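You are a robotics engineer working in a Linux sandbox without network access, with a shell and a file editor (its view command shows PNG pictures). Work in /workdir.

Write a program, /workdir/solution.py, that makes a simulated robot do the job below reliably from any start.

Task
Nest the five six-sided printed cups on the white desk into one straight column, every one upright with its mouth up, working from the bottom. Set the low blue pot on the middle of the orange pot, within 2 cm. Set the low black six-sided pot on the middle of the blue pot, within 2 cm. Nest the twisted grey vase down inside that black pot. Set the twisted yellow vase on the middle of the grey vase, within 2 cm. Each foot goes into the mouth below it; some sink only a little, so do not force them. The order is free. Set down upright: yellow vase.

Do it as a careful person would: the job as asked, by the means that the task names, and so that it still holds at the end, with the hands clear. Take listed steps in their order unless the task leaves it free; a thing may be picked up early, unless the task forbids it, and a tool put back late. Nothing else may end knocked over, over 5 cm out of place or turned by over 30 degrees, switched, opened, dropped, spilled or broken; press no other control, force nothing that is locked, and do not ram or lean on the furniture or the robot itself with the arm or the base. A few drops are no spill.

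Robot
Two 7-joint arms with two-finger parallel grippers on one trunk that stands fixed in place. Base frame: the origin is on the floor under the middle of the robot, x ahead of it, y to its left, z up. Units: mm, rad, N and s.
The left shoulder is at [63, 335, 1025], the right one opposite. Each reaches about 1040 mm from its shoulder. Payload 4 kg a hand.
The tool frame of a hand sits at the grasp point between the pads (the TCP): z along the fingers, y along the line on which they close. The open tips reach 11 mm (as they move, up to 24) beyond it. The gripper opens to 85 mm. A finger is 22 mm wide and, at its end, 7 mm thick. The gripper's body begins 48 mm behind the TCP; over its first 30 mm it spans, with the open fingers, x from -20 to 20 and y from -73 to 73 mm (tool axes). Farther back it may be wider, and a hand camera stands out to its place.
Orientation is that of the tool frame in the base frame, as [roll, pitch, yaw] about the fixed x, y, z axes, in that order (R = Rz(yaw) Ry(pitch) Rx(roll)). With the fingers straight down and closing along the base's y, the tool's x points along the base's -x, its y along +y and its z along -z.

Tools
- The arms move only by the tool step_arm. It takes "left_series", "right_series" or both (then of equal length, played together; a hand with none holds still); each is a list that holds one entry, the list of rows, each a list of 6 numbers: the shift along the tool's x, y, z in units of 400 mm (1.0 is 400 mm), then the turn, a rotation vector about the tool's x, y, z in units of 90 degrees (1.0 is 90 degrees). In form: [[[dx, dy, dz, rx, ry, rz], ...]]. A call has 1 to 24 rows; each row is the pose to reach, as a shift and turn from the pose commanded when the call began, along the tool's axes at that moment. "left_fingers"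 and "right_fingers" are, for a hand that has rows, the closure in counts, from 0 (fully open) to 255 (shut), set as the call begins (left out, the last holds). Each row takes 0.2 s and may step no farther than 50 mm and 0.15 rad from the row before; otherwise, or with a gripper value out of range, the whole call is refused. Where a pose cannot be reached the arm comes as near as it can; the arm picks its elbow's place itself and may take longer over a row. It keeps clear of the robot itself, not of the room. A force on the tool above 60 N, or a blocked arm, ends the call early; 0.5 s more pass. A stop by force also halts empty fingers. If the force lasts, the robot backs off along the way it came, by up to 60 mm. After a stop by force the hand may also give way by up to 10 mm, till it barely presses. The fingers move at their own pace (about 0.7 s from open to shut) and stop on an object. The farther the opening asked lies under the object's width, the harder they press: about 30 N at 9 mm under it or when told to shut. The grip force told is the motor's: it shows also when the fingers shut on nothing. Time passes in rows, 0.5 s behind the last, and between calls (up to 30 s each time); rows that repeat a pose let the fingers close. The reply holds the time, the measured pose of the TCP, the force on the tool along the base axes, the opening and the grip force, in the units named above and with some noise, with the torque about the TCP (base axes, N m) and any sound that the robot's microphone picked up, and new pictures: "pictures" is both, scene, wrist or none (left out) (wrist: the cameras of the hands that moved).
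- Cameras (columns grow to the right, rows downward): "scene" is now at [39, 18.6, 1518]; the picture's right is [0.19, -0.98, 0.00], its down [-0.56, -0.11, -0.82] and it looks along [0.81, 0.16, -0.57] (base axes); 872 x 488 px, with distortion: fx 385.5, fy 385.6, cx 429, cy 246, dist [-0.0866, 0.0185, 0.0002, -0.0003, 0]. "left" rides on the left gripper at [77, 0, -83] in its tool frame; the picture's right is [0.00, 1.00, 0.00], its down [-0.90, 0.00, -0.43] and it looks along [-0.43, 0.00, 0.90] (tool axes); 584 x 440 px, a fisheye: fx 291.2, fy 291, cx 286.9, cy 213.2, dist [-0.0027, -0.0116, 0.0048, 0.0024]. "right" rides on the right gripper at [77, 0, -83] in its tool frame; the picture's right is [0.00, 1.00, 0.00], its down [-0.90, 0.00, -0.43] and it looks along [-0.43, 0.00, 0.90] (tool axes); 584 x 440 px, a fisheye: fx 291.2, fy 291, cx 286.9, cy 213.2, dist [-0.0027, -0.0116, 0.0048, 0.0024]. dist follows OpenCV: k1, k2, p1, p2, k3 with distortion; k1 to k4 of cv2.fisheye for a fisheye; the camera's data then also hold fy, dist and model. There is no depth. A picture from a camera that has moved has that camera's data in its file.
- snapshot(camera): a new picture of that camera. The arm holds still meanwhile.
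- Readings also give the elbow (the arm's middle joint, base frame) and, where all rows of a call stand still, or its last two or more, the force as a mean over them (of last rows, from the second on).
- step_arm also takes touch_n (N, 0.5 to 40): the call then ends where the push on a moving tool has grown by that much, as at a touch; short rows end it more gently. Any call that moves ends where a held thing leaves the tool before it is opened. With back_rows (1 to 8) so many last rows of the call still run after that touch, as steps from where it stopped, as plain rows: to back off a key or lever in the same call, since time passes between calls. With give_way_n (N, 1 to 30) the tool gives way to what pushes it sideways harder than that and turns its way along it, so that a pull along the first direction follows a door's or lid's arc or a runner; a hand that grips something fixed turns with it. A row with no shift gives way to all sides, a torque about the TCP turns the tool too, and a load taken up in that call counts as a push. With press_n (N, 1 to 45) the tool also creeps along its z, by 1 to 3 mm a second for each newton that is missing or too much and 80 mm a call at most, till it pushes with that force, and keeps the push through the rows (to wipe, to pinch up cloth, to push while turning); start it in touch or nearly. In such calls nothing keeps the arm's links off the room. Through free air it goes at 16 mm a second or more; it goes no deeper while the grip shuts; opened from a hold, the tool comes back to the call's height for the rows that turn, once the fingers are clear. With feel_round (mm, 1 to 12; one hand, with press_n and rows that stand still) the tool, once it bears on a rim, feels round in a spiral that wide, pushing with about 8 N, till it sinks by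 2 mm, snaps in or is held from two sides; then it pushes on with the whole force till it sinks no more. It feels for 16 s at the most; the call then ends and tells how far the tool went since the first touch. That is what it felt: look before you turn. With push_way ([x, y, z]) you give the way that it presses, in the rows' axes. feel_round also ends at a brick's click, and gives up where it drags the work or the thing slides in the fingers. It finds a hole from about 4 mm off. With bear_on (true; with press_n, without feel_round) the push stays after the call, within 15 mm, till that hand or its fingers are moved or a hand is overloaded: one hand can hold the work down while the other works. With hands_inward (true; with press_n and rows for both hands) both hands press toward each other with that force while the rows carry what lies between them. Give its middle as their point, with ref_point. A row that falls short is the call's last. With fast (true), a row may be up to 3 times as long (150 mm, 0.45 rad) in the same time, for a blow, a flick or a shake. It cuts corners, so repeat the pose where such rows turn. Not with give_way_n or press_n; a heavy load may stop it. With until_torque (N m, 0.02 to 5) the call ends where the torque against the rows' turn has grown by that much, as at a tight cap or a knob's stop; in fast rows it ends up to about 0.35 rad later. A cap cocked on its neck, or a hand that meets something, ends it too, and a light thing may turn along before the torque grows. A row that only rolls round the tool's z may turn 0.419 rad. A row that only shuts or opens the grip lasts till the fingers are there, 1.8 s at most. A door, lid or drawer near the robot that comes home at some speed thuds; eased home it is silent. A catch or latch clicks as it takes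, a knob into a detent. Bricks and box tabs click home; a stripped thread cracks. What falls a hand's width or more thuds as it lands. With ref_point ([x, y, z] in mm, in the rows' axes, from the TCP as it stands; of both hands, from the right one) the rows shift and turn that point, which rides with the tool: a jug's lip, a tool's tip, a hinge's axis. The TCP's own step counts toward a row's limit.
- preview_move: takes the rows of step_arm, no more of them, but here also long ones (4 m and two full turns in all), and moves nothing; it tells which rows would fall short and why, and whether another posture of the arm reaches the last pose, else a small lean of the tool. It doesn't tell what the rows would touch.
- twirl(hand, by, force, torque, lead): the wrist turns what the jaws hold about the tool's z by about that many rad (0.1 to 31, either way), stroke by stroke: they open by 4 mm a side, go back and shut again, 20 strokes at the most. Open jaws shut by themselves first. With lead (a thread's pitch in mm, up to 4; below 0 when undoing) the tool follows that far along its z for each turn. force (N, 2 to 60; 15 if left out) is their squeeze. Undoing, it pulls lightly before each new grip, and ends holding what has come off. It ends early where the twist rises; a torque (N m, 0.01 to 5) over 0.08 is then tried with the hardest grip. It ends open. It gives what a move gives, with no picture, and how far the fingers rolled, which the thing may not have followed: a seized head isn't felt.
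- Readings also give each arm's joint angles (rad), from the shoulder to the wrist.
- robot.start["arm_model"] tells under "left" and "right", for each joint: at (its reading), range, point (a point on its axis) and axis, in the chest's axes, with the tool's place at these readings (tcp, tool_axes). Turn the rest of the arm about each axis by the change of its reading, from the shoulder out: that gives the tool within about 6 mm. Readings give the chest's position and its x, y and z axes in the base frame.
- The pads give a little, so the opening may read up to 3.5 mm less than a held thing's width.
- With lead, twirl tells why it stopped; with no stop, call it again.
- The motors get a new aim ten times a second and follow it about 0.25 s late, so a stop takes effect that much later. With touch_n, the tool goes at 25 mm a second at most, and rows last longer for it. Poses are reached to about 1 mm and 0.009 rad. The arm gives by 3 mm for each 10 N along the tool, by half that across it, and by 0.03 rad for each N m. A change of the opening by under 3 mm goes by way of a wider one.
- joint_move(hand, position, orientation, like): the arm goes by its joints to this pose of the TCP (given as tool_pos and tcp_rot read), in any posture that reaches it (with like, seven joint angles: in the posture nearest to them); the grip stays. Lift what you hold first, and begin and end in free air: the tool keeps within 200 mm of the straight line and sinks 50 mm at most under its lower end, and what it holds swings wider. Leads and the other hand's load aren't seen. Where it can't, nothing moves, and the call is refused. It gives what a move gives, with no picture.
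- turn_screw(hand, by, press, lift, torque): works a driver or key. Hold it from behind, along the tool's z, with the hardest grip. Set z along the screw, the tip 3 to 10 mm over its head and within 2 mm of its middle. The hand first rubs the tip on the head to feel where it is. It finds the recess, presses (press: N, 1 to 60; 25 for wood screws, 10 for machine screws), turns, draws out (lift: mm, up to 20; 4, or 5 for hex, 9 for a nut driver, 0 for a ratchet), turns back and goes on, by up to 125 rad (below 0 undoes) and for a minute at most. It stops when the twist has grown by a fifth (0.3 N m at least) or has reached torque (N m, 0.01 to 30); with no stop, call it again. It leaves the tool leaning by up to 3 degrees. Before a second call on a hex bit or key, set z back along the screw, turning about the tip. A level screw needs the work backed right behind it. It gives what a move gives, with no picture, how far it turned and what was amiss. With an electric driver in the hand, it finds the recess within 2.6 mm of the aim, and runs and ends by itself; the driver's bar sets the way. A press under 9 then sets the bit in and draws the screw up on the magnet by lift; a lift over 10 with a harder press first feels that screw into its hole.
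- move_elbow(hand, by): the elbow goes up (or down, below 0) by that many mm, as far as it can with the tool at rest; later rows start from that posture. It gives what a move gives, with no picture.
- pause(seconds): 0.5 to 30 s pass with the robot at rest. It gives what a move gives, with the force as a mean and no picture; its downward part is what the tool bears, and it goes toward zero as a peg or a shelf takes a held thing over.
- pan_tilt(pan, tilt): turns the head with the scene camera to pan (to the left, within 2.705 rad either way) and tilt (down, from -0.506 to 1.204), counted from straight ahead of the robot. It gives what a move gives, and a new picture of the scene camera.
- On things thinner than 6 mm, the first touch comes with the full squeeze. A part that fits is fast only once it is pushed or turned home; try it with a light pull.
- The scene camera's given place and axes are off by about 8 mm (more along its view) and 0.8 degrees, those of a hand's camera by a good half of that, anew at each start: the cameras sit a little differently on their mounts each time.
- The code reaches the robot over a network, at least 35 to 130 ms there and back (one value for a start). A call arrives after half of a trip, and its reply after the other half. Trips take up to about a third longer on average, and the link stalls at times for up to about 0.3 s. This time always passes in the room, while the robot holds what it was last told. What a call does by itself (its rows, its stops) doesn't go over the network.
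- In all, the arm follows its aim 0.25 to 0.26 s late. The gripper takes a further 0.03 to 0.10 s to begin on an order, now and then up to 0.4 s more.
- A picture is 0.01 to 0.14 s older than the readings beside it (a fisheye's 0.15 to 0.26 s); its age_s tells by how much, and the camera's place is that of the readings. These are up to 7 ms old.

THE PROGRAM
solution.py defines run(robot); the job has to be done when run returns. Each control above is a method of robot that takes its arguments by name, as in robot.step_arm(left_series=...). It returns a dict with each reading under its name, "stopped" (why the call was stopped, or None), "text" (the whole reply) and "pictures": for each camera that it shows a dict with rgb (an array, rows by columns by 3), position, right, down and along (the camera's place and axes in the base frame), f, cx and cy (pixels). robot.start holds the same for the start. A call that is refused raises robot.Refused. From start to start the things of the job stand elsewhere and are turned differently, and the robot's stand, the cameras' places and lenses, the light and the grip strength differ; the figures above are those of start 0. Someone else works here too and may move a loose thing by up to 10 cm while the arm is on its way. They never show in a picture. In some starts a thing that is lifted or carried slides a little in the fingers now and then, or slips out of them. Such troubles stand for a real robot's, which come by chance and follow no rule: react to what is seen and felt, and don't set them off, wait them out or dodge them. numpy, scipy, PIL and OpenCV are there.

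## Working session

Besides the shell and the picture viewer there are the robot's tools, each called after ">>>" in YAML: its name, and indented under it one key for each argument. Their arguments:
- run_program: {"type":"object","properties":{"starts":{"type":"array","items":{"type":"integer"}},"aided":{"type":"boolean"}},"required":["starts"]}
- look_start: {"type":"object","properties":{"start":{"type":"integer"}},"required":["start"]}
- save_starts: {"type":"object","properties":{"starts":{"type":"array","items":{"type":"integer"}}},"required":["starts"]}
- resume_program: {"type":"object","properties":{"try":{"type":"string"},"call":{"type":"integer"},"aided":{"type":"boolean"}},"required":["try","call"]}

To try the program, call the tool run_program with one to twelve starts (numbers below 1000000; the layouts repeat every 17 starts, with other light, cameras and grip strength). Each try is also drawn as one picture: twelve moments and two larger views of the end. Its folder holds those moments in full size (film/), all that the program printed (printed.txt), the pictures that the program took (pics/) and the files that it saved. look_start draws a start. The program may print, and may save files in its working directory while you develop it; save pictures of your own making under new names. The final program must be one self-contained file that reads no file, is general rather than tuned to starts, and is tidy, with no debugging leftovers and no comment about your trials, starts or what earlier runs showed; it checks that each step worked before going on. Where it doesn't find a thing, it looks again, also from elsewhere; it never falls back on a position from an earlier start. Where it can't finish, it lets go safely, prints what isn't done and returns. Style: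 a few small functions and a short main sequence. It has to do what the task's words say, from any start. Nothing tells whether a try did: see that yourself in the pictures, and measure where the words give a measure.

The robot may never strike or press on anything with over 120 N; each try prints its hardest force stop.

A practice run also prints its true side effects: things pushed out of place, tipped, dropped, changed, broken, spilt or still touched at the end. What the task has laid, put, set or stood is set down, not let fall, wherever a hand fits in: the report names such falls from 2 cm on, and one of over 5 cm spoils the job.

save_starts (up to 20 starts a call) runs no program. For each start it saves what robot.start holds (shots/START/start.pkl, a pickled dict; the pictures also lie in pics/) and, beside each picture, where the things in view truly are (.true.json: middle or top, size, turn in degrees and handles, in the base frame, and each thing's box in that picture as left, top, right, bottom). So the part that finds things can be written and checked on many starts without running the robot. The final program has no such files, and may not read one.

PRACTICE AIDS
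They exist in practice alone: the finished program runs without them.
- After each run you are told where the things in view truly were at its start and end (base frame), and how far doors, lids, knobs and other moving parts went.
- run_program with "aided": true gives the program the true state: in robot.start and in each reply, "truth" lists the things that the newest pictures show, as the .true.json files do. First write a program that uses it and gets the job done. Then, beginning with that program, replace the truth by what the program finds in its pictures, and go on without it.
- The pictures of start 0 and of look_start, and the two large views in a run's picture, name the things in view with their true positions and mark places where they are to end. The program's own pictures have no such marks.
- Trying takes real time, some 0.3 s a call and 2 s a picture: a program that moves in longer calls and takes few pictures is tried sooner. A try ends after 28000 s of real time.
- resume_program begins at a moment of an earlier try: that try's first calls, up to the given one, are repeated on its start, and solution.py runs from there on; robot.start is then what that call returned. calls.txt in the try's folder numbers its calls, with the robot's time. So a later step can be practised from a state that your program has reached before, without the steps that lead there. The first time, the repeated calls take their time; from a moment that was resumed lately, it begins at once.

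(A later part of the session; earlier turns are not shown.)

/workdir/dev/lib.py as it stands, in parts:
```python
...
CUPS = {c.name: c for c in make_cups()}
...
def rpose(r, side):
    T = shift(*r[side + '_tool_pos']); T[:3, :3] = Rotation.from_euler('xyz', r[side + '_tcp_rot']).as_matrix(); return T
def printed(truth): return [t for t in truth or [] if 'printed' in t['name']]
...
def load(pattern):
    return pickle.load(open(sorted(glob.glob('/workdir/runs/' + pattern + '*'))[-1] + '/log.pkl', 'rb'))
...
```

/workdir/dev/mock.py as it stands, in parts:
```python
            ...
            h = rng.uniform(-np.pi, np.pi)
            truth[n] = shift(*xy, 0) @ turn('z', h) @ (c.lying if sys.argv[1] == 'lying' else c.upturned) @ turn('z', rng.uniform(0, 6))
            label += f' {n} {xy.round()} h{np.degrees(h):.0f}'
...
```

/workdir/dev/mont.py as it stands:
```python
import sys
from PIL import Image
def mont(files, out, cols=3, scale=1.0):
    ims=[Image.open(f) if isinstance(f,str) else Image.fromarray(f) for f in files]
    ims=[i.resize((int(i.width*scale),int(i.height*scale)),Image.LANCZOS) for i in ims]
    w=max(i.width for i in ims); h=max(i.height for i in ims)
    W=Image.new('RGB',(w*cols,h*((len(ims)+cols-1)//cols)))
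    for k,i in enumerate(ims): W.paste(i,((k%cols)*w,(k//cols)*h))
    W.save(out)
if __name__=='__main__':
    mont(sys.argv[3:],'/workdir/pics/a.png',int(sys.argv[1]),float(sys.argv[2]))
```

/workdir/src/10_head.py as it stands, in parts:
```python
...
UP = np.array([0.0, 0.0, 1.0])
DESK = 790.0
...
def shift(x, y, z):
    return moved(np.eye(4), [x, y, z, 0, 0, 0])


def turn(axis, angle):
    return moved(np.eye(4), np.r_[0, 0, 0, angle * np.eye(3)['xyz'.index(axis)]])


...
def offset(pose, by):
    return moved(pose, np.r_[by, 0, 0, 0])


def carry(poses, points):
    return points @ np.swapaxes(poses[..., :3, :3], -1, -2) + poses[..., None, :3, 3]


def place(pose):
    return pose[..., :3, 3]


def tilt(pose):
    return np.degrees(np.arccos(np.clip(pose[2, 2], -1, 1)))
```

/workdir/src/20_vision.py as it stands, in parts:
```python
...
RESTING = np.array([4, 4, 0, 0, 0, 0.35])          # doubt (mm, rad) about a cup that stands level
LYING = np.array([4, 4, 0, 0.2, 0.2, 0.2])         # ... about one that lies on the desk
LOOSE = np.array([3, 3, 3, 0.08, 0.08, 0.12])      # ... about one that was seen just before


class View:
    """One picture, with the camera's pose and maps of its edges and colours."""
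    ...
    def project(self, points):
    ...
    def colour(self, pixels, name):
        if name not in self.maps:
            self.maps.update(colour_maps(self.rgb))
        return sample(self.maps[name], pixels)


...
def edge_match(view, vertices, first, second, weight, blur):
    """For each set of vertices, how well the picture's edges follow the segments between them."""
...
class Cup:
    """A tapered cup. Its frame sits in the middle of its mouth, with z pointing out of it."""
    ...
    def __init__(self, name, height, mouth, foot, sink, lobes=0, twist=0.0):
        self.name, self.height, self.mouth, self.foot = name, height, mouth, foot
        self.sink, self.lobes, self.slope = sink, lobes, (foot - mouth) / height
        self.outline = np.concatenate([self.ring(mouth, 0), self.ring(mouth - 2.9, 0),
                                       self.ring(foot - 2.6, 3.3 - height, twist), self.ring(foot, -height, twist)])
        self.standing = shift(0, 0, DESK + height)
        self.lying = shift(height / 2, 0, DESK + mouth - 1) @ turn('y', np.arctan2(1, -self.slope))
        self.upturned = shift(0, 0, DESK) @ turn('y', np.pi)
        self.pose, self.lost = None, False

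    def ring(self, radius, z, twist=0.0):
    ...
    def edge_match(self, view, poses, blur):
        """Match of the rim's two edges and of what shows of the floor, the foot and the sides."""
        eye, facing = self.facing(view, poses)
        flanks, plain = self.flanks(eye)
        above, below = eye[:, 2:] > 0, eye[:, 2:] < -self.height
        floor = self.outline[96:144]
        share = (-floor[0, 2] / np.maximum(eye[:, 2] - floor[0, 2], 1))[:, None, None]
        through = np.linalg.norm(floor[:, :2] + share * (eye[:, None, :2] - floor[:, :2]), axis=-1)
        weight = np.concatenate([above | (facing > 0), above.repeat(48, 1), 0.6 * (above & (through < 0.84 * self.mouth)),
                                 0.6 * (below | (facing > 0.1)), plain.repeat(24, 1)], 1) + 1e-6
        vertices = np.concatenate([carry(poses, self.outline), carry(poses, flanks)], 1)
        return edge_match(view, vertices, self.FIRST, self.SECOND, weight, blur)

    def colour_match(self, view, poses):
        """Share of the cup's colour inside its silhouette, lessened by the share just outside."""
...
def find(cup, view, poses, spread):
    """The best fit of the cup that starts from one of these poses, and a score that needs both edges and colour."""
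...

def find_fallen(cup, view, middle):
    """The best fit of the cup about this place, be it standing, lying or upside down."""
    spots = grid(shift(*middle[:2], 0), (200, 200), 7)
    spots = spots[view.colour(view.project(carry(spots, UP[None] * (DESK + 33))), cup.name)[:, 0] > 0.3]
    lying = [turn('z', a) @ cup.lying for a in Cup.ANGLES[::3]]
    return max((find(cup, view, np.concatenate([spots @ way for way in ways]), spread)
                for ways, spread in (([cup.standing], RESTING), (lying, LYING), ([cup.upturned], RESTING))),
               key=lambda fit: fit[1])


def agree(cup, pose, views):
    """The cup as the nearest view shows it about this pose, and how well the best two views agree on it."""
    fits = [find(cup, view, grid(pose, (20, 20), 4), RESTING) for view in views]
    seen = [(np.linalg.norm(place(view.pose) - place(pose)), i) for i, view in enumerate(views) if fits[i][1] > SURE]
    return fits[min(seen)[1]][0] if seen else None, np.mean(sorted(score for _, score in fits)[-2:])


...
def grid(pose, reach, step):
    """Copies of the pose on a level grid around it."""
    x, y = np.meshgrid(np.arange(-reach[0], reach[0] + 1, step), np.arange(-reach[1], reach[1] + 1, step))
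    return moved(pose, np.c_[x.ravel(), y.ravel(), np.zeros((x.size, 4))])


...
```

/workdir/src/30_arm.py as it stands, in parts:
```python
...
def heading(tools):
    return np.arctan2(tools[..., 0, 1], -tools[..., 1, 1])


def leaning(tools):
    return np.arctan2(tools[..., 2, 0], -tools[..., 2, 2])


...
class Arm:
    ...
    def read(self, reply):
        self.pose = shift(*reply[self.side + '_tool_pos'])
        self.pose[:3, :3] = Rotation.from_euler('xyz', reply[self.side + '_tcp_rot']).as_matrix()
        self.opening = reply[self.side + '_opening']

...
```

View /workdir/pics/v1a.png

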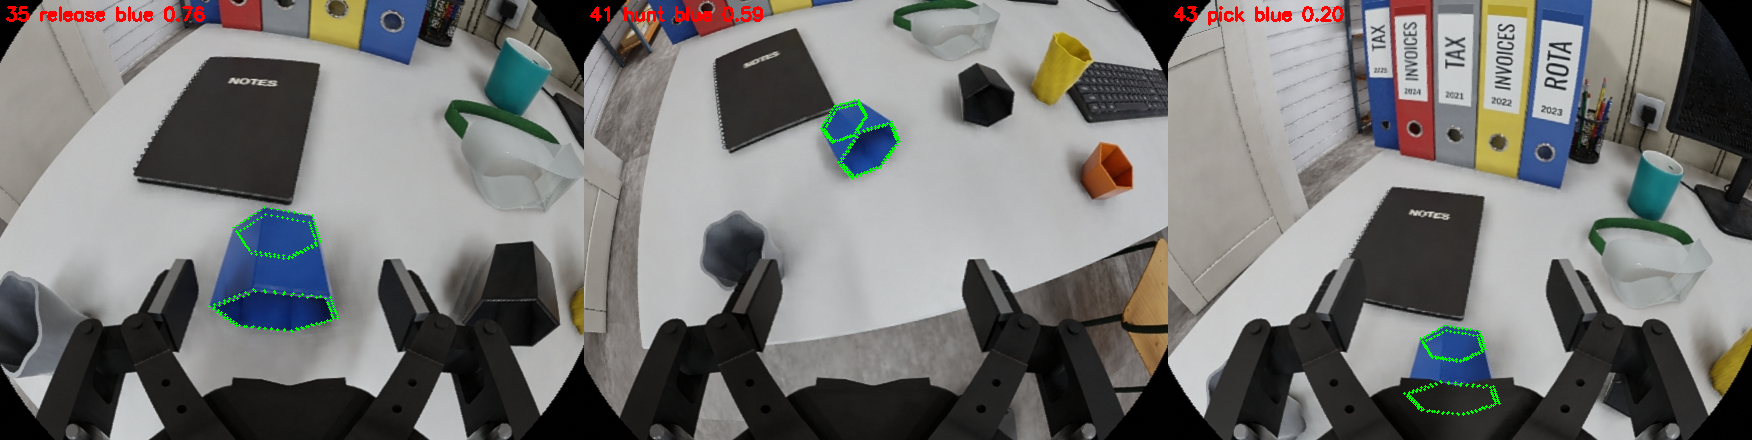

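View /workdir/pics/v1.png

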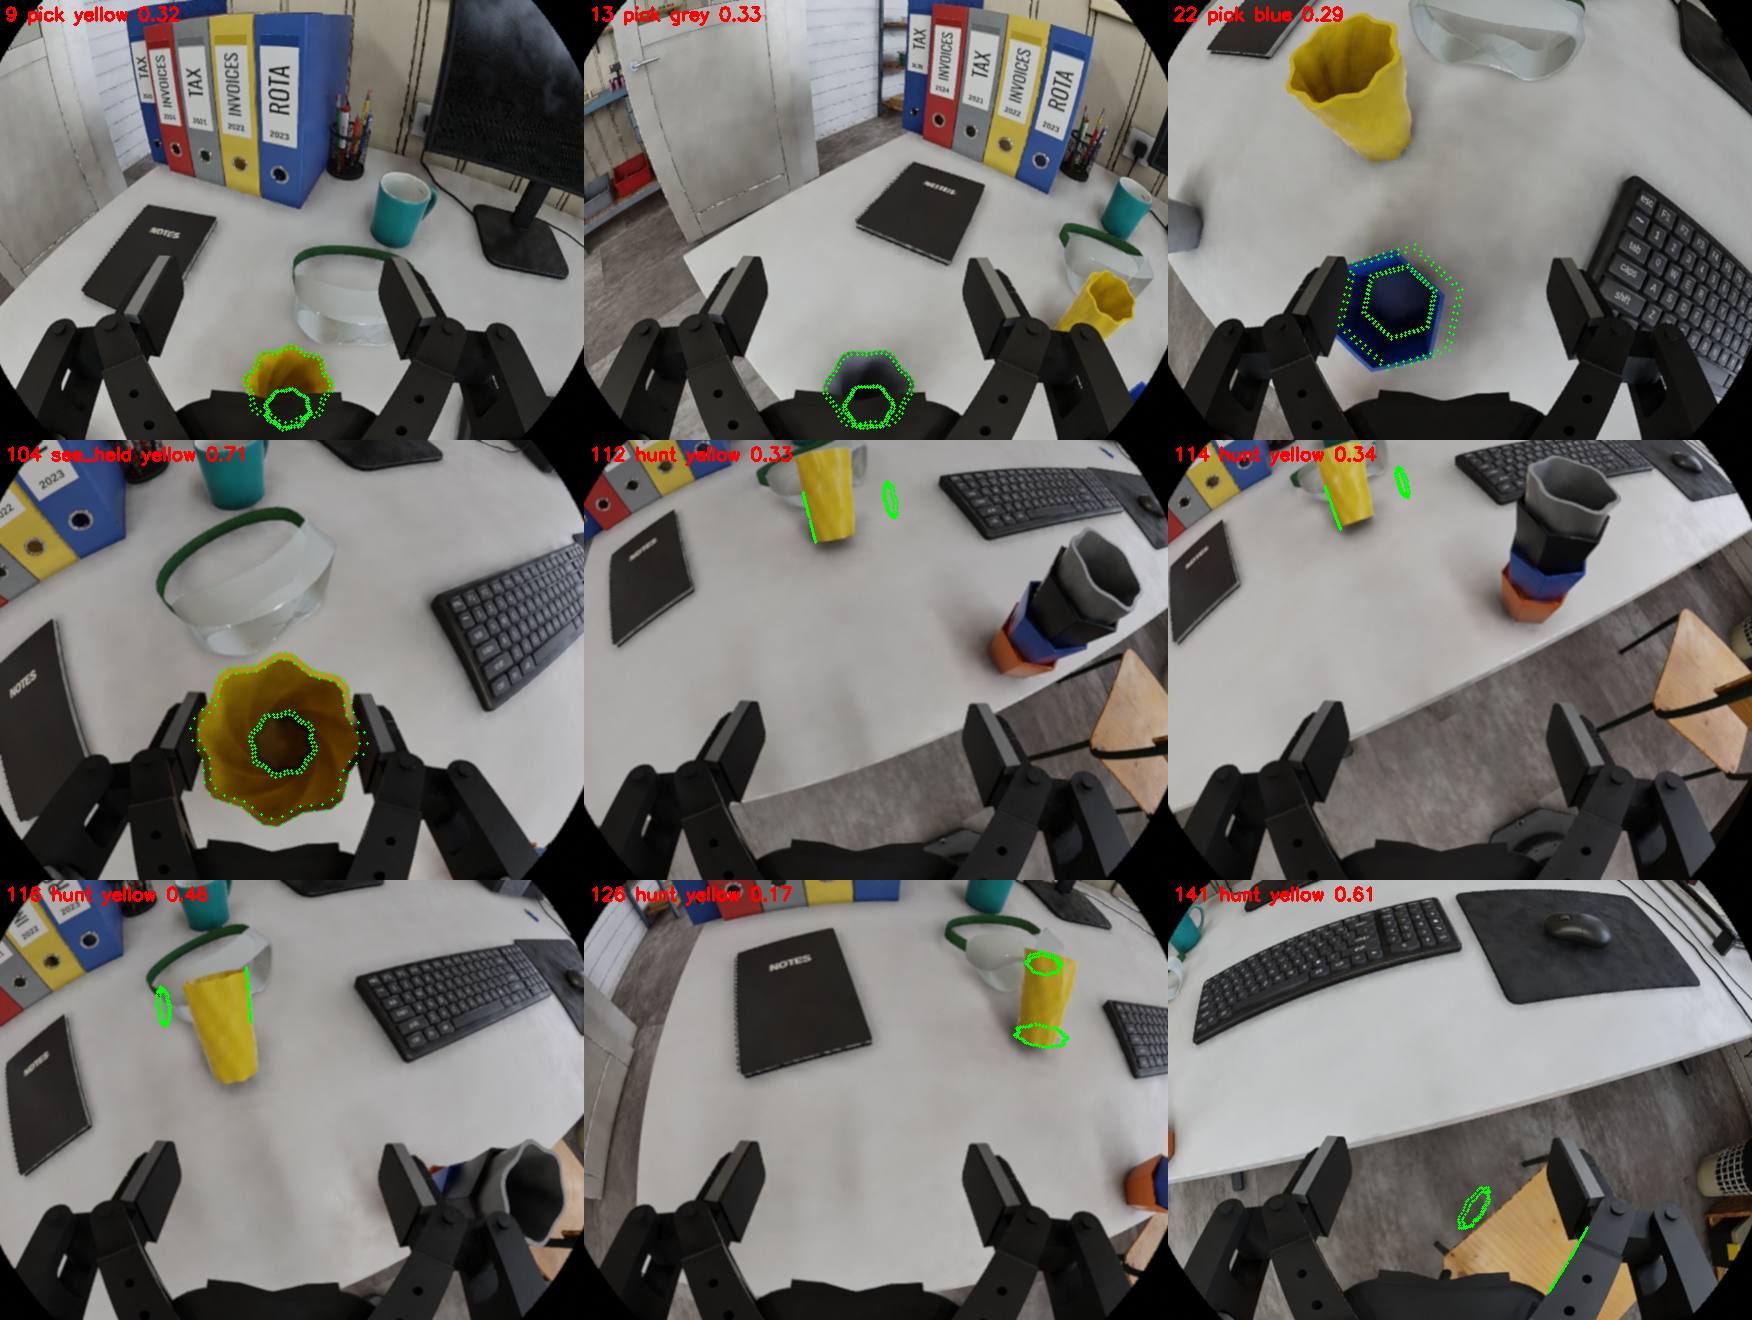

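```bash
cd /workdir; cat > dev/j1.py <<'E'
exec(open('/workdir/dev/lib.py').read())
L = load(sys.argv[1])
for i in range(int(sys.argv[2]), int(sys.argv[3])+1):
    e = L['log'][i-1]
    if e['call'] != 'step_arm': continue
    r, kw = e['reply'], e['kw']; side = 'left' if 'left_series' in kw else 'right'
    T = rpose(r, side)
    print(i, e['fn'][1:], side[0], len(kw[side+'_series'][0]), place(T).round(), 'hd %.0f lean %.0f roll %.2f' % (np.degrees(heading(T)), np.degrees(leaning(T)), T[2,1]), np.array(r[side+'_joint angles']), r['text'].split('\n')[0][:200] if len(sys.argv) > 4 else '')
E
python3 dev/j1.py 013_start205 1 5;  python3 dev/j1.py 013_start205 83 117 x; python3 dev/j1.py 013_start206 138 160; python3 dev/j1.py 013_start207 100 130; python3 - <<'E'
exec(open('/workdir/dev/lib.py').read())
L = load('013_start205'); print(L['log'][105]['reply']['text'][:1500])
E
```

```text
1 ['play', 'move'] l 24 [ 492.  441. 1103.] hd -30 lean 47 roll -0.04 [-0.61  0.08  0.16  1.92 -0.93  1.07  1.76] 
2 ['play', 'move'] l 2 [ 500.  451. 1099.] hd -26 lean 52 roll 0.00 [-0.64  0.1   0.17  1.98 -1.07  1.05  1.83] 
3 ['play', 'move'] r 24 [ 492. -440. 1105.] hd 31 lean 47 roll 0.04 [-0.71  0.08  0.05  1.92 -0.93  1.07  1.76] 
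4 ['play', 'move'] r 2 [ 499. -450. 1101.] hd 26 lean 51 roll -0.00 [-0.74  0.09  0.07  1.98 -1.05  1.04  1.81] 
83 ['play', 'move'] l 13 [610.  15. 951.] hd -0 lean -14 roll 0.18 [ 0.49  1.06  0.44  0.49 -0.62  1.82 -0.3 ] t: 165.7
85 ['play', 'move'] l 9 [584.  22. 899.] hd 2 lean -28 roll 0.14 [ 0.38  1.29  0.    0.18 -0.35  2.05 -0.47] t: 168.2
86 ['play', 'move'] l 17 [ 500.  451. 1100.] hd -26 lean 52 roll -0.00 [-0.85  0.1  -0.06  1.98 -1.05  1.02  1.81] t: 172.9
90 ['play', 'move'] r 15 [525. -74. 959.] hd 29 lean 46 roll 0.01 [ 0.91  0.31  0.52  2.23 -2.35  0.25  2.33] t: 182.4
92 ['play', 'move'] r 15 [ 501. -451. 1097.] hd 26 lean 52 roll -0.01 [-0.24  0.1   0.62  2.   -1.1   1.09  1.86] t: 188.5
93 ['play', 'move'] l 17 [611.  45. 946.] hd -0 lean -2 roll 0.00 [ 0.49  0.86  0.05  0.86 -0.05  1.46 -0.44] t: 192.9
95 ['play', 'move'] l 17 [ 499.  452. 1100.] hd -26 lean 52 roll -0.00 [-0.87  0.1  -0.07  1.98 -1.05  1.02  1.82] t: 198.2
99 ['play', 'move'] l 15 [490. 113. 959.] hd -27 lean 46 roll 0.00 [ 0.63  0.2   0.2   2.35 -2.85  0.22  2.85] t: 204.4
101 ['play', 'move'] l 9 [486.  32. 957.] hd -15 lean 58 roll 0.00 [ 1.76  0.67  1.19  2.36 -3.04  0.41  2.33] t: 209.2
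102 ['play', 'move'] l 17 [ 501.  449. 1102.] hd -26 lean 52 roll -0.00 [ 1.72 -0.1   2.53  1.99 -0.99  1.02  1.81] t: 213.5
106 ['play', 'move'] r 15 [ 387. -233. 1009.] hd 32 lean 47 roll 0.00 [-1.74 -0.58 -0.87  2.53 -1.33  1.36  2.07] t: 224.9
107 ['play', 'move'] r 11 [ 500. -450. 1100.] hd 26 lean 52 roll -0.00 [-1.79  0.28 -1.2   1.96 -0.79  0.79  1.59] t: 227.8
111 ['play', 'move'] r 15 [ 385. -227. 1010.] hd 32 lean 47 roll 0.00 [-1.69 -0.59 -0.85  2.53 -1.33  1.35  2.04] t: 232.4
112 ['play', 'move'] r 11 [ 503. -452. 1099.] hd 26 lean 52 roll -0.00 [-1.77  0.28 -1.18  1.95 -0.79  0.79  1.6 ] t: 235.2
116 ['play', 'move'] r 15 [ 387. -228. 1008.] hd 31 lean 47 roll -0.00 [-1.7  -0.58 -0.87  2.53 -1.34  1.33  2.04] t: 239.9
117 ['play', 'move'] r 11 [ 502. -451. 1102.] hd 26 lean 51 roll 0.00 [-1.76  0.27 -1.18  1.94 -0.78  0.8   1.58] t: 242.7
138 ['play', 'move'] r 11 [ 711. -471.  959.] hd -12 lean 46 roll -0.01 [ 0.32  0.64  0.83  1.81 -1.62  0.44  1.4 ] 
140 ['play', 'move'] r 9 [ 533. -462.  958.] hd -15 lean 46 roll 0.00 [ 0.6   0.36  1.12  2.35 -2.08  0.44  2.05] 
142 ['play', 'move'] r 13 [ 445. -531.  944.] hd 42 lean 69 roll 0.00 [-0.78  0.82  0.58  1.93 -1.28  1.75  2.82] 
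144 ['play', 'move'] r 9 [ 499. -449. 1100.] hd 26 lean 52 roll -0.00 [-0.29  0.09  0.56  1.99 -1.09  1.08  1.84] 
148 ['play', 'move'] r 11 [ 375. -462. 1026.] hd -9 lean 48 roll -0.01 [-0.47 -0.3   0.27  2.53 -1.15  0.39  1.57] 
149 ['play', 'move'] r 9 [ 501. -450. 1103.] hd 26 lean 52 roll 0.00 [-0.41  0.09  0.42  1.98 -1.07  1.07  1.82] 
153 ['play', 'move'] r 11 [ 369. -463. 1026.] hd -11 lean 48 roll -0.00 [-0.97 -0.3  -0.1   2.53 -1.23  0.55  1.67] 
154 ['play', 'move'] r 9 [ 502. -450. 1099.] hd 26 lean 52 roll -0.00 [-0.85  0.1  -0.06  1.98 -1.05  1.02  1.81] 
158 ['play', 'move'] r 11 [ 368. -464. 1023.] hd -11 lean 48 roll 0.00 [-1.41 -0.32 -0.39  2.53 -1.3   0.72  1.78] 
159 ['play', 'move'] r 9 [ 500. -450. 1098.] hd 26 lean 52 roll -0.00 [-1.22  0.12 -0.47  1.97 -1.    0.97  1.78] 
100 ['play', 'move'] r 13 [ 546. -183.  960.] hd 17 lean 46 roll -0.00 [-0.15  0.3  -0.53  2.26 -0.66 -0.24  0.71] 
102 ['play', 'move'] r 9 [488.   4. 968.] hd 0 lean 48 roll -0.00 [ 0.86  0.45 -0.23  1.96 -1.78 -0.81  1.05] 
104 ['play', 'move'] r 9 [482.  11. 863.] hd 0 lean 60 roll -0.02 [ 1.03  0.79 -0.14  2.13 -1.25 -1.05  0.26] 
106 ['play', 'move'] r 21 [ 498. -451. 1101.] hd 26 lean 51 roll -0.00 [-1.87  0.65 -1.68  1.94  0.03  0.59  0.84] 
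110 ['play', 'move'] l 15 [414.  94. 961.] hd -34 lean 46 roll -0.00 [ 0.96  0.09  0.41  2.5   0.2  -0.25 -0.19] 
112 ['play', 'move'] l 15 [ 498.  450. 1099.] hd -26 lean 52 roll 0.00 [ 1.39 -1.07  1.08  2.01  0.89  0.84  0.01] 
113 ['play', 'move'] r 13 [ 510. -176.  944.] hd -0 lean -1 roll 0.00 [-0.16  0.63 -0.8   1.52  0.47  1.2  -0.73] 
115 ['play', 'move'] r 13 [ 502. -450. 1100.] hd 26 lean 52 roll 0.00 [-1.85  0.67 -1.68  1.95  0.07  0.57  0.8 ] 
119 ['play', 'move'] r 13 [ 409. -275. 1005.] hd 20 lean 47 roll 0.00 [-2.12  0.34 -2.17  2.53 -0.12  0.03  0.51] 
120 ['play', 'move'] r 11 [ 499. -449. 1099.] hd 26 lean 51 roll -0.01 [-1.86  0.68 -1.7   1.95  0.09  0.58  0.77] 
124 ['play', 'move'] r 13 [ 409. -277. 1005.] hd 21 lean 47 roll 0.00 [-2.11  0.35 -2.15  2.53 -0.09  0.03  0.5 ] 
125 ['play', 'move'] r 11 [ 498. -452. 1102.] hd 26 lean 51 roll -0.00 [-1.86  0.69 -1.71  1.94  0.12  0.59  0.75] 
129 ['play', 'move'] r 13 [ 410. -276. 1007.] hd 20 lean 47 roll 0.00 [-2.13  0.35 -2.18  2.53 -0.07  0.03  0.46] 
130 ['play', 'move'] r 11 [ 498. -450. 1099.] hd 26 lean 52 roll 0.00 [-1.86  0.7  -1.71  1.95  0.15  0.58  0.73] 
t: 224.9
left_tool_pos: [501.2, 448.9, 1101.8]
left_tcp_rot: [-3.135, -0.901, -0.461]
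left_force: [-0.8, 0.0, 0.0]
left_wrist_torque: [0.02, 0.0, 0.01]
left_opening: 84.4
left_grip_force: 0.1
left_joint angles: [1.717, -0.098, 2.527, 1.991, -0.988, 1.018, 1.806]
left_elbow: [78.7, 364.3, 1443.3]
right_tool_pos: [386.9, -233.4, 1009.4]
right_tcp_rot: [3.138, -0.82, 0.553]
right_force: [-0.5, 0.2, 0.1]
right_wrist_torque: [0.0, -0.01, -0.03]
right_opening: 85.3
right_grip_force: 0.1
right_joint angles: [-1.737, -0.579, -0.873, 2.527, -1.326, 1.36, 2.066]
right_elbow: [91.6, -96.8, 1372.6]
right hand out of reach, approached as far as the arm can: row 10 (row 10: joint 4 at its end (1 is at the shoulder); short by 11.0 mm and 0.0 rad)
right joints allow a turn about the tool's z of: [5.236, -1.047]
chest position: [-0.1, 0.1, 1024.8]
chest axes: [[1.0, 0.0, 0.0001], [0.0, 1.0, 0.0], [-0.0001, 0.0, 1.0]]
head pan, tilt: [-0.002, 0.75]
```

```bash
cd /workdir; cp -r src /tmp/src_013; python3 - <<'E'
import re
p='src/20_vision.py'; s=open(p).read()
s=s.replace('''LOOSE = np.array([3, 3, 3, 0.08, 0.08, 0.12])      # ... about one that was seen just before
''','''LEANING = np.array([5, 5, 6, 0.2, 0.2, 0.2])       # ... about one that rests on something else
LOOSE = np.array([3, 3, 3, 0.08, 0.08, 0.12])      # ... about one that was seen just before
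''')
s=s.replace('''        self.standing = shift(0, 0, DESK + height)
        self.lying = shift(height / 2, 0, DESK + mouth - 1) @ turn('y', np.arctan2(1, -self.slope))
        self.upturned = shift(0, 0, DESK) @ turn('y', np.pi)
        self.pose, self.lost = None, False
''','''        self.standing, self.lying = self.tipped(0), self.tipped(np.arctan2(1, -self.slope))
        self.pose, self.lost = None, False

    def tipped(self, angle):
        """The cup tipped by this angle, with its lowest point on the desk."""
        pose = turn('y', angle) @ shift(0, 0, self.height / 2)
        return offset(pose, UP * (DESK - carry(pose, self.outline)[:, 2].min()))
''')
s=s.replace('''        weight = np.concatenate([above | (facing > 0), above.repeat(48, 1), 0.6 * (above & (through < 0.84 * self.mouth)),
                                 0.6 * (below | (facing > 0.1)), plain.repeat(24, 1)], 1) + 1e-6
''','''        rim, foot = (np.clip(3 * np.abs(eye[:, 2:] - z) / np.linalg.norm(eye, axis=1, keepdims=True), 0.1, 1)
                     for z in (0, -self.height))                 # a ring seen edge-on counts for little
        weight = np.concatenate([rim * (above | (facing > 0)), rim * above.repeat(48, 1),
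                                 0.6 * (above & (through < 0.84 * self.mouth)),
                                 0.6 * foot * (below | (facing > 0.1)), plain.repeat(24, 1)], 1) + 1e-6
''')
a=s.index('def find_fallen'); b=s.index('def agree')
s=s[:a]+'''def find_fallen(cup, view, middle):
    """The best fit of the cup about this place, be it standing, lying, upside down or leaning on something."""
    spots = grid(shift(*middle[:2], 0), (200, 200), 8)
    spots = spots[view.colour(view.project(carry(spots, UP[None] * (DESK + 40))), cup.name)[:, 0] > 0.3]
    headings = [turn('z', a) for a in Cup.ANGLES[::3]]
    kinds = (([cup.standing], RESTING), ([a @ cup.lying for a in headings], LYING), ([cup.tipped(np.pi)], RESTING),
             ([a @ cup.tipped(tip) for a in headings for tip in (0.4, 0.8, 1.2, 1.8)], LEANING))
    best = None, 0.0
    for ways, spread in kinds:
        pose, score = find(cup, view, np.concatenate([spots @ way for way in ways]), spread)
        if score > best[1] + 0.04:
            best = pose, score
    return best


'''+s[b:]
open(p,'w').write(s)
E
sed -i 's/c.upturned/c.tipped(np.pi)/' dev/mock.py
cat > dev/t9.py <<'E'
exec(open('/workdir/dev/lib.py').read())
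seen = set()
for d in sorted(glob.glob('/workdir/runs/' + sys.argv[1] + '*')):
    L = pickle.load(open(d + '/log.pkl', 'rb'))
    for e in L['ev']:
        if e[2] != 'spot' or e[3] != 'hunt': continue
        i = e[0]; fn, n, before, pose, sc, vp, truth = e[3:]
        key = (d, n, tuple((place(before) / 20).round()))
        if key in seen: continue
        seen.add(key)
        v = View(list(L['log'][i-1]['reply']['pictures'].values())[0], vp)
        t0 = time.time(); p, s = find_fallen(CUPS[n], v, place(before)); dt = time.time() - t0
        msg = ''
        if p is not None and printed(truth):
            mid = carry(p, np.array([[0,0,-CUPS[n].height/2]]))[0]
            t = min(printed(truth), key=lambda t: np.linalg.norm(mid - t['centre']))
            msg = f"tilt {tilt(p):.0f} err {mid - t['centre']} tt {t['tilt']}"
        print(d[-12:], i, n, f'old {sc:.2f} new {s:.2f} {dt:.1f}s', msg, flush=True)
E
python3 dev/t9.py 01
```

```text
013_start205 82 grey old 0.69 new 0.49 4.0s tilt 84 err [-1.69  1.02  1.48] tt 84
013_start205 91 grey old 0.72 new 0.45 4.9s tilt 30 err [132.25   3.34  13.78] tt 0
013_start205 100 grey old 0.72 new 0.44 5.8s tilt 71 err [-264.9    38.37   -6.9 ] tt 84
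013_start206 28 blue old 0.53 new 0.53 1.8s tilt 0 err [-1.18 -0.35  0.35] tt 0
013_start206 72 grey old 0.52 new 0.52 4.5s tilt 0 err [-0.9   0.21 -0.  ] tt 0
013_start206 96 yellow old 0.51 new 0.51 2.0s tilt 0 err [-0.77  0.6   0.  ] tt 0
013_start206 112 yellow old 0.33 new 0.55 2.2s tilt 31 err [-3.37  0.99  4.69] tt 39
013_start206 114 yellow old 0.34 new 0.51 1.8s tilt 42 err [ 0.06  0.59 -0.68] tt 39
013_start206 116 yellow old 0.46 new 0.48 2.4s tilt 45 err [ 3.01  0.17 -4.08] tt 39
013_start206 122 yellow old 0.37 new 0.50 2.3s tilt 53 err [2.08 0.56 4.72] tt 39
013_start206 126 yellow old 0.17 new 0.60 1.1s tilt 40 err [ 1.08 -1.95 -3.02] tt 39
013_start206 131 yellow old 0.00 new 0.00 0.0s 
013_start206 134 yellow old 0.23 new 0.57 1.9s tilt 27 err [11.81 -7.92 -9.06] tt 39
013_start206 137 yellow old 0.12 new 0.11 1.0s tilt 70 err [-159.19 -327.26  -11.58] tt 0
013_start206 139 yellow old 0.00 new 0.00 0.0s 
013_start206 141 yellow old 0.61 new 0.20 1.6s tilt 87 err [-162.62 -467.87    4.15] tt 0
013_start207 61 black old 0.49 new 0.47 4.6s tilt 93 err [3.04 1.26 5.06] tt 82
013_start207 101 grey old 0.68 new 0.46 4.1s tilt 80 err [ 2.66  1.94 -1.15] tt 84
013_start207 111 grey old 0.68 new 0.42 5.5s tilt 100 err [-10.27   7.73   9.26] tt 84
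013_start208 41 blue old 0.59 new 0.58 1.5s tilt 82 err [-1.84 -0.33  0.76] tt 82
```

```bash
cd /workdir; diff <(cat /tmp/src_013/[0-9]*.py) <(cat src/[0-9]*.py) | head -80; cat dev/t9.py | head -3
```

```text
51a52
> LEANING = np.array([5, 5, 6, 0.2, 0.2, 0.2])       # ... about one that rests on something else
170,172c171
<         self.standing = shift(0, 0, DESK + height)
<         self.lying = shift(height / 2, 0, DESK + mouth - 1) @ turn('y', np.arctan2(1, -self.slope))
<         self.upturned = shift(0, 0, DESK) @ turn('y', np.pi)
---
>         self.standing, self.lying = self.tipped(0), self.tipped(np.arctan2(1, -self.slope))
174a174,178
>     def tipped(self, angle):
>         """The cup tipped by this angle, with its lowest point on the desk."""
>         pose = turn('y', angle) @ shift(0, 0, self.height / 2)
>         return offset(pose, UP * (DESK - carry(pose, self.outline)[:, 2].min()))
> 
211,212c215,219
<         weight = np.concatenate([above | (facing > 0), above.repeat(48, 1), 0.6 * (above & (through < 0.84 * self.mouth)),
<                                  0.6 * (below | (facing > 0.1)), plain.repeat(24, 1)], 1) + 1e-6
---
>         rim, foot = (np.clip(3 * np.abs(eye[:, 2:] - z) / np.linalg.norm(eye, axis=1, keepdims=True), 0.1, 1)
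>                      for z in (0, -self.height))                 # a ring seen edge-on counts for little
>         weight = np.concatenate([rim * (above | (facing > 0)), rim * above.repeat(48, 1),
>                                  0.6 * (above & (through < 0.84 * self.mouth)),
>                                  0.6 * foot * (below | (facing > 0.1)), plain.repeat(24, 1)], 1) + 1e-6
254,260c261,272
<     """The best fit of the cup about this place, be it standing, lying or upside down."""
<     spots = grid(shift(*middle[:2], 0), (200, 200), 7)
<     spots = spots[view.colour(view.project(carry(spots, UP[None] * (DESK + 33))), cup.name)[:, 0] > 0.3]
<     lying = [turn('z', a) @ cup.lying for a in Cup.ANGLES[::3]]
<     return max((find(cup, view, np.concatenate([spots @ way for way in ways]), spread)
<                 for ways, spread in (([cup.standing], RESTING), (lying, LYING), ([cup.upturned], RESTING))),
<                key=lambda fit: fit[1])
---
>     """The best fit of the cup about this place, be it standing, lying, upside down or leaning on something."""
>     spots = grid(shift(*middle[:2], 0), (200, 200), 8)
>     spots = spots[view.colour(view.project(carry(spots, UP[None] * (DESK + 40))), cup.name)[:, 0] > 0.3]
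>     headings = [turn('z', a) for a in Cup.ANGLES[::3]]
>     kinds = (([cup.standing], RESTING), ([a @ cup.lying for a in headings], LYING), ([cup.tipped(np.pi)], RESTING),
>              ([a @ cup.tipped(tip) for a in headings for tip in (0.4, 0.8, 1.2, 1.8)], LEANING))
>     best = None, 0.0
>     for ways, spread in kinds:
>         pose, score = find(cup, view, np.concatenate([spots @ way for way in ways]), spread)
>         if score > best[1] + 0.04:
>             best = pose, score
>     return best
exec(open('/workdir/dev/lib.py').read())
seen = set()
for d in sorted(glob.glob('/workdir/runs/' + sys.argv[1] + '*')):
```

```bash
cd /workdir; cat > dev/v2.py <<'E'
exec(open('/workdir/dev/lib.py').read())
ims = []
for a in sys.argv[1:]:
    run_, i = a.split(':'); L = load(run_); i = int(i)
    e = [e for e in L['ev'] if e[2] == 'spot' and e[0] == i][0]
    fn, n, before, pose, sc, vp, truth = e[3:]
    p = list(L['log'][i-1]['reply']['pictures'].values())[0]
    v = View(p, vp); im = p['rgb'].copy()
    pose, sc = find_fallen(CUPS[n], v, place(before))
    if pose is not None:
        for q in v.project(carry(pose, CUPS[n].outline)): cv2.circle(im, tuple(int(x) for x in np.round(q)), 1, (0,255,0), -1)
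        print(a, sc, 'edges', CUPS[n].edge_match(v, pose[None], 0.5), 'colour', CUPS[n].colour_match(v, pose[None]), place(pose), tilt(pose))
    cv2.putText(im, f'{a} {n} {sc:.2f}', (5, 20), 0, 0.6, (255,0,0), 2)
    ims.append(im)
while len(ims) % 3: ims.append(np.zeros_like(ims[0]))
cv2.imwrite('/workdir/pics/v2.png', np.vstack([np.hstack(ims[i:i+3]) for i in range(0, len(ims), 3)])[..., ::-1])
E
python3 dev/v2.py 013_start205:82 013_start205:91 013_start205:100 013_start207:61 013_start207:101 013_start207:111
```

```text
013_start205:82 0.4946807477414848 edges [0.49] colour [0.96] [820.71 234.51 823.69] 83.80959975080928
013_start205:91 0.4503990654459643 edges [0.45] colour [0.73] [ 894.54 -175.55  864.61] 29.83567271104696
013_start205:100 0.43689946211587627 edges [0.45] colour [0.57] [580.1  289.28 823.69] 71.17096105039101
013_start207:61 0.4553584944110365 edges [0.46] colour [0.9] [ 692.19 -460.05  827.56] 91.38221993767849
013_start207:101 0.4865183443684002 edges [0.52] colour [0.53] [ 692.93 -139.7   823.69] 80.34073009261316
013_start207:111 0.5281289556896662 edges [0.53] colour [0.67] [ 690.15 -141.71  823.69] 83.90169075667245
```

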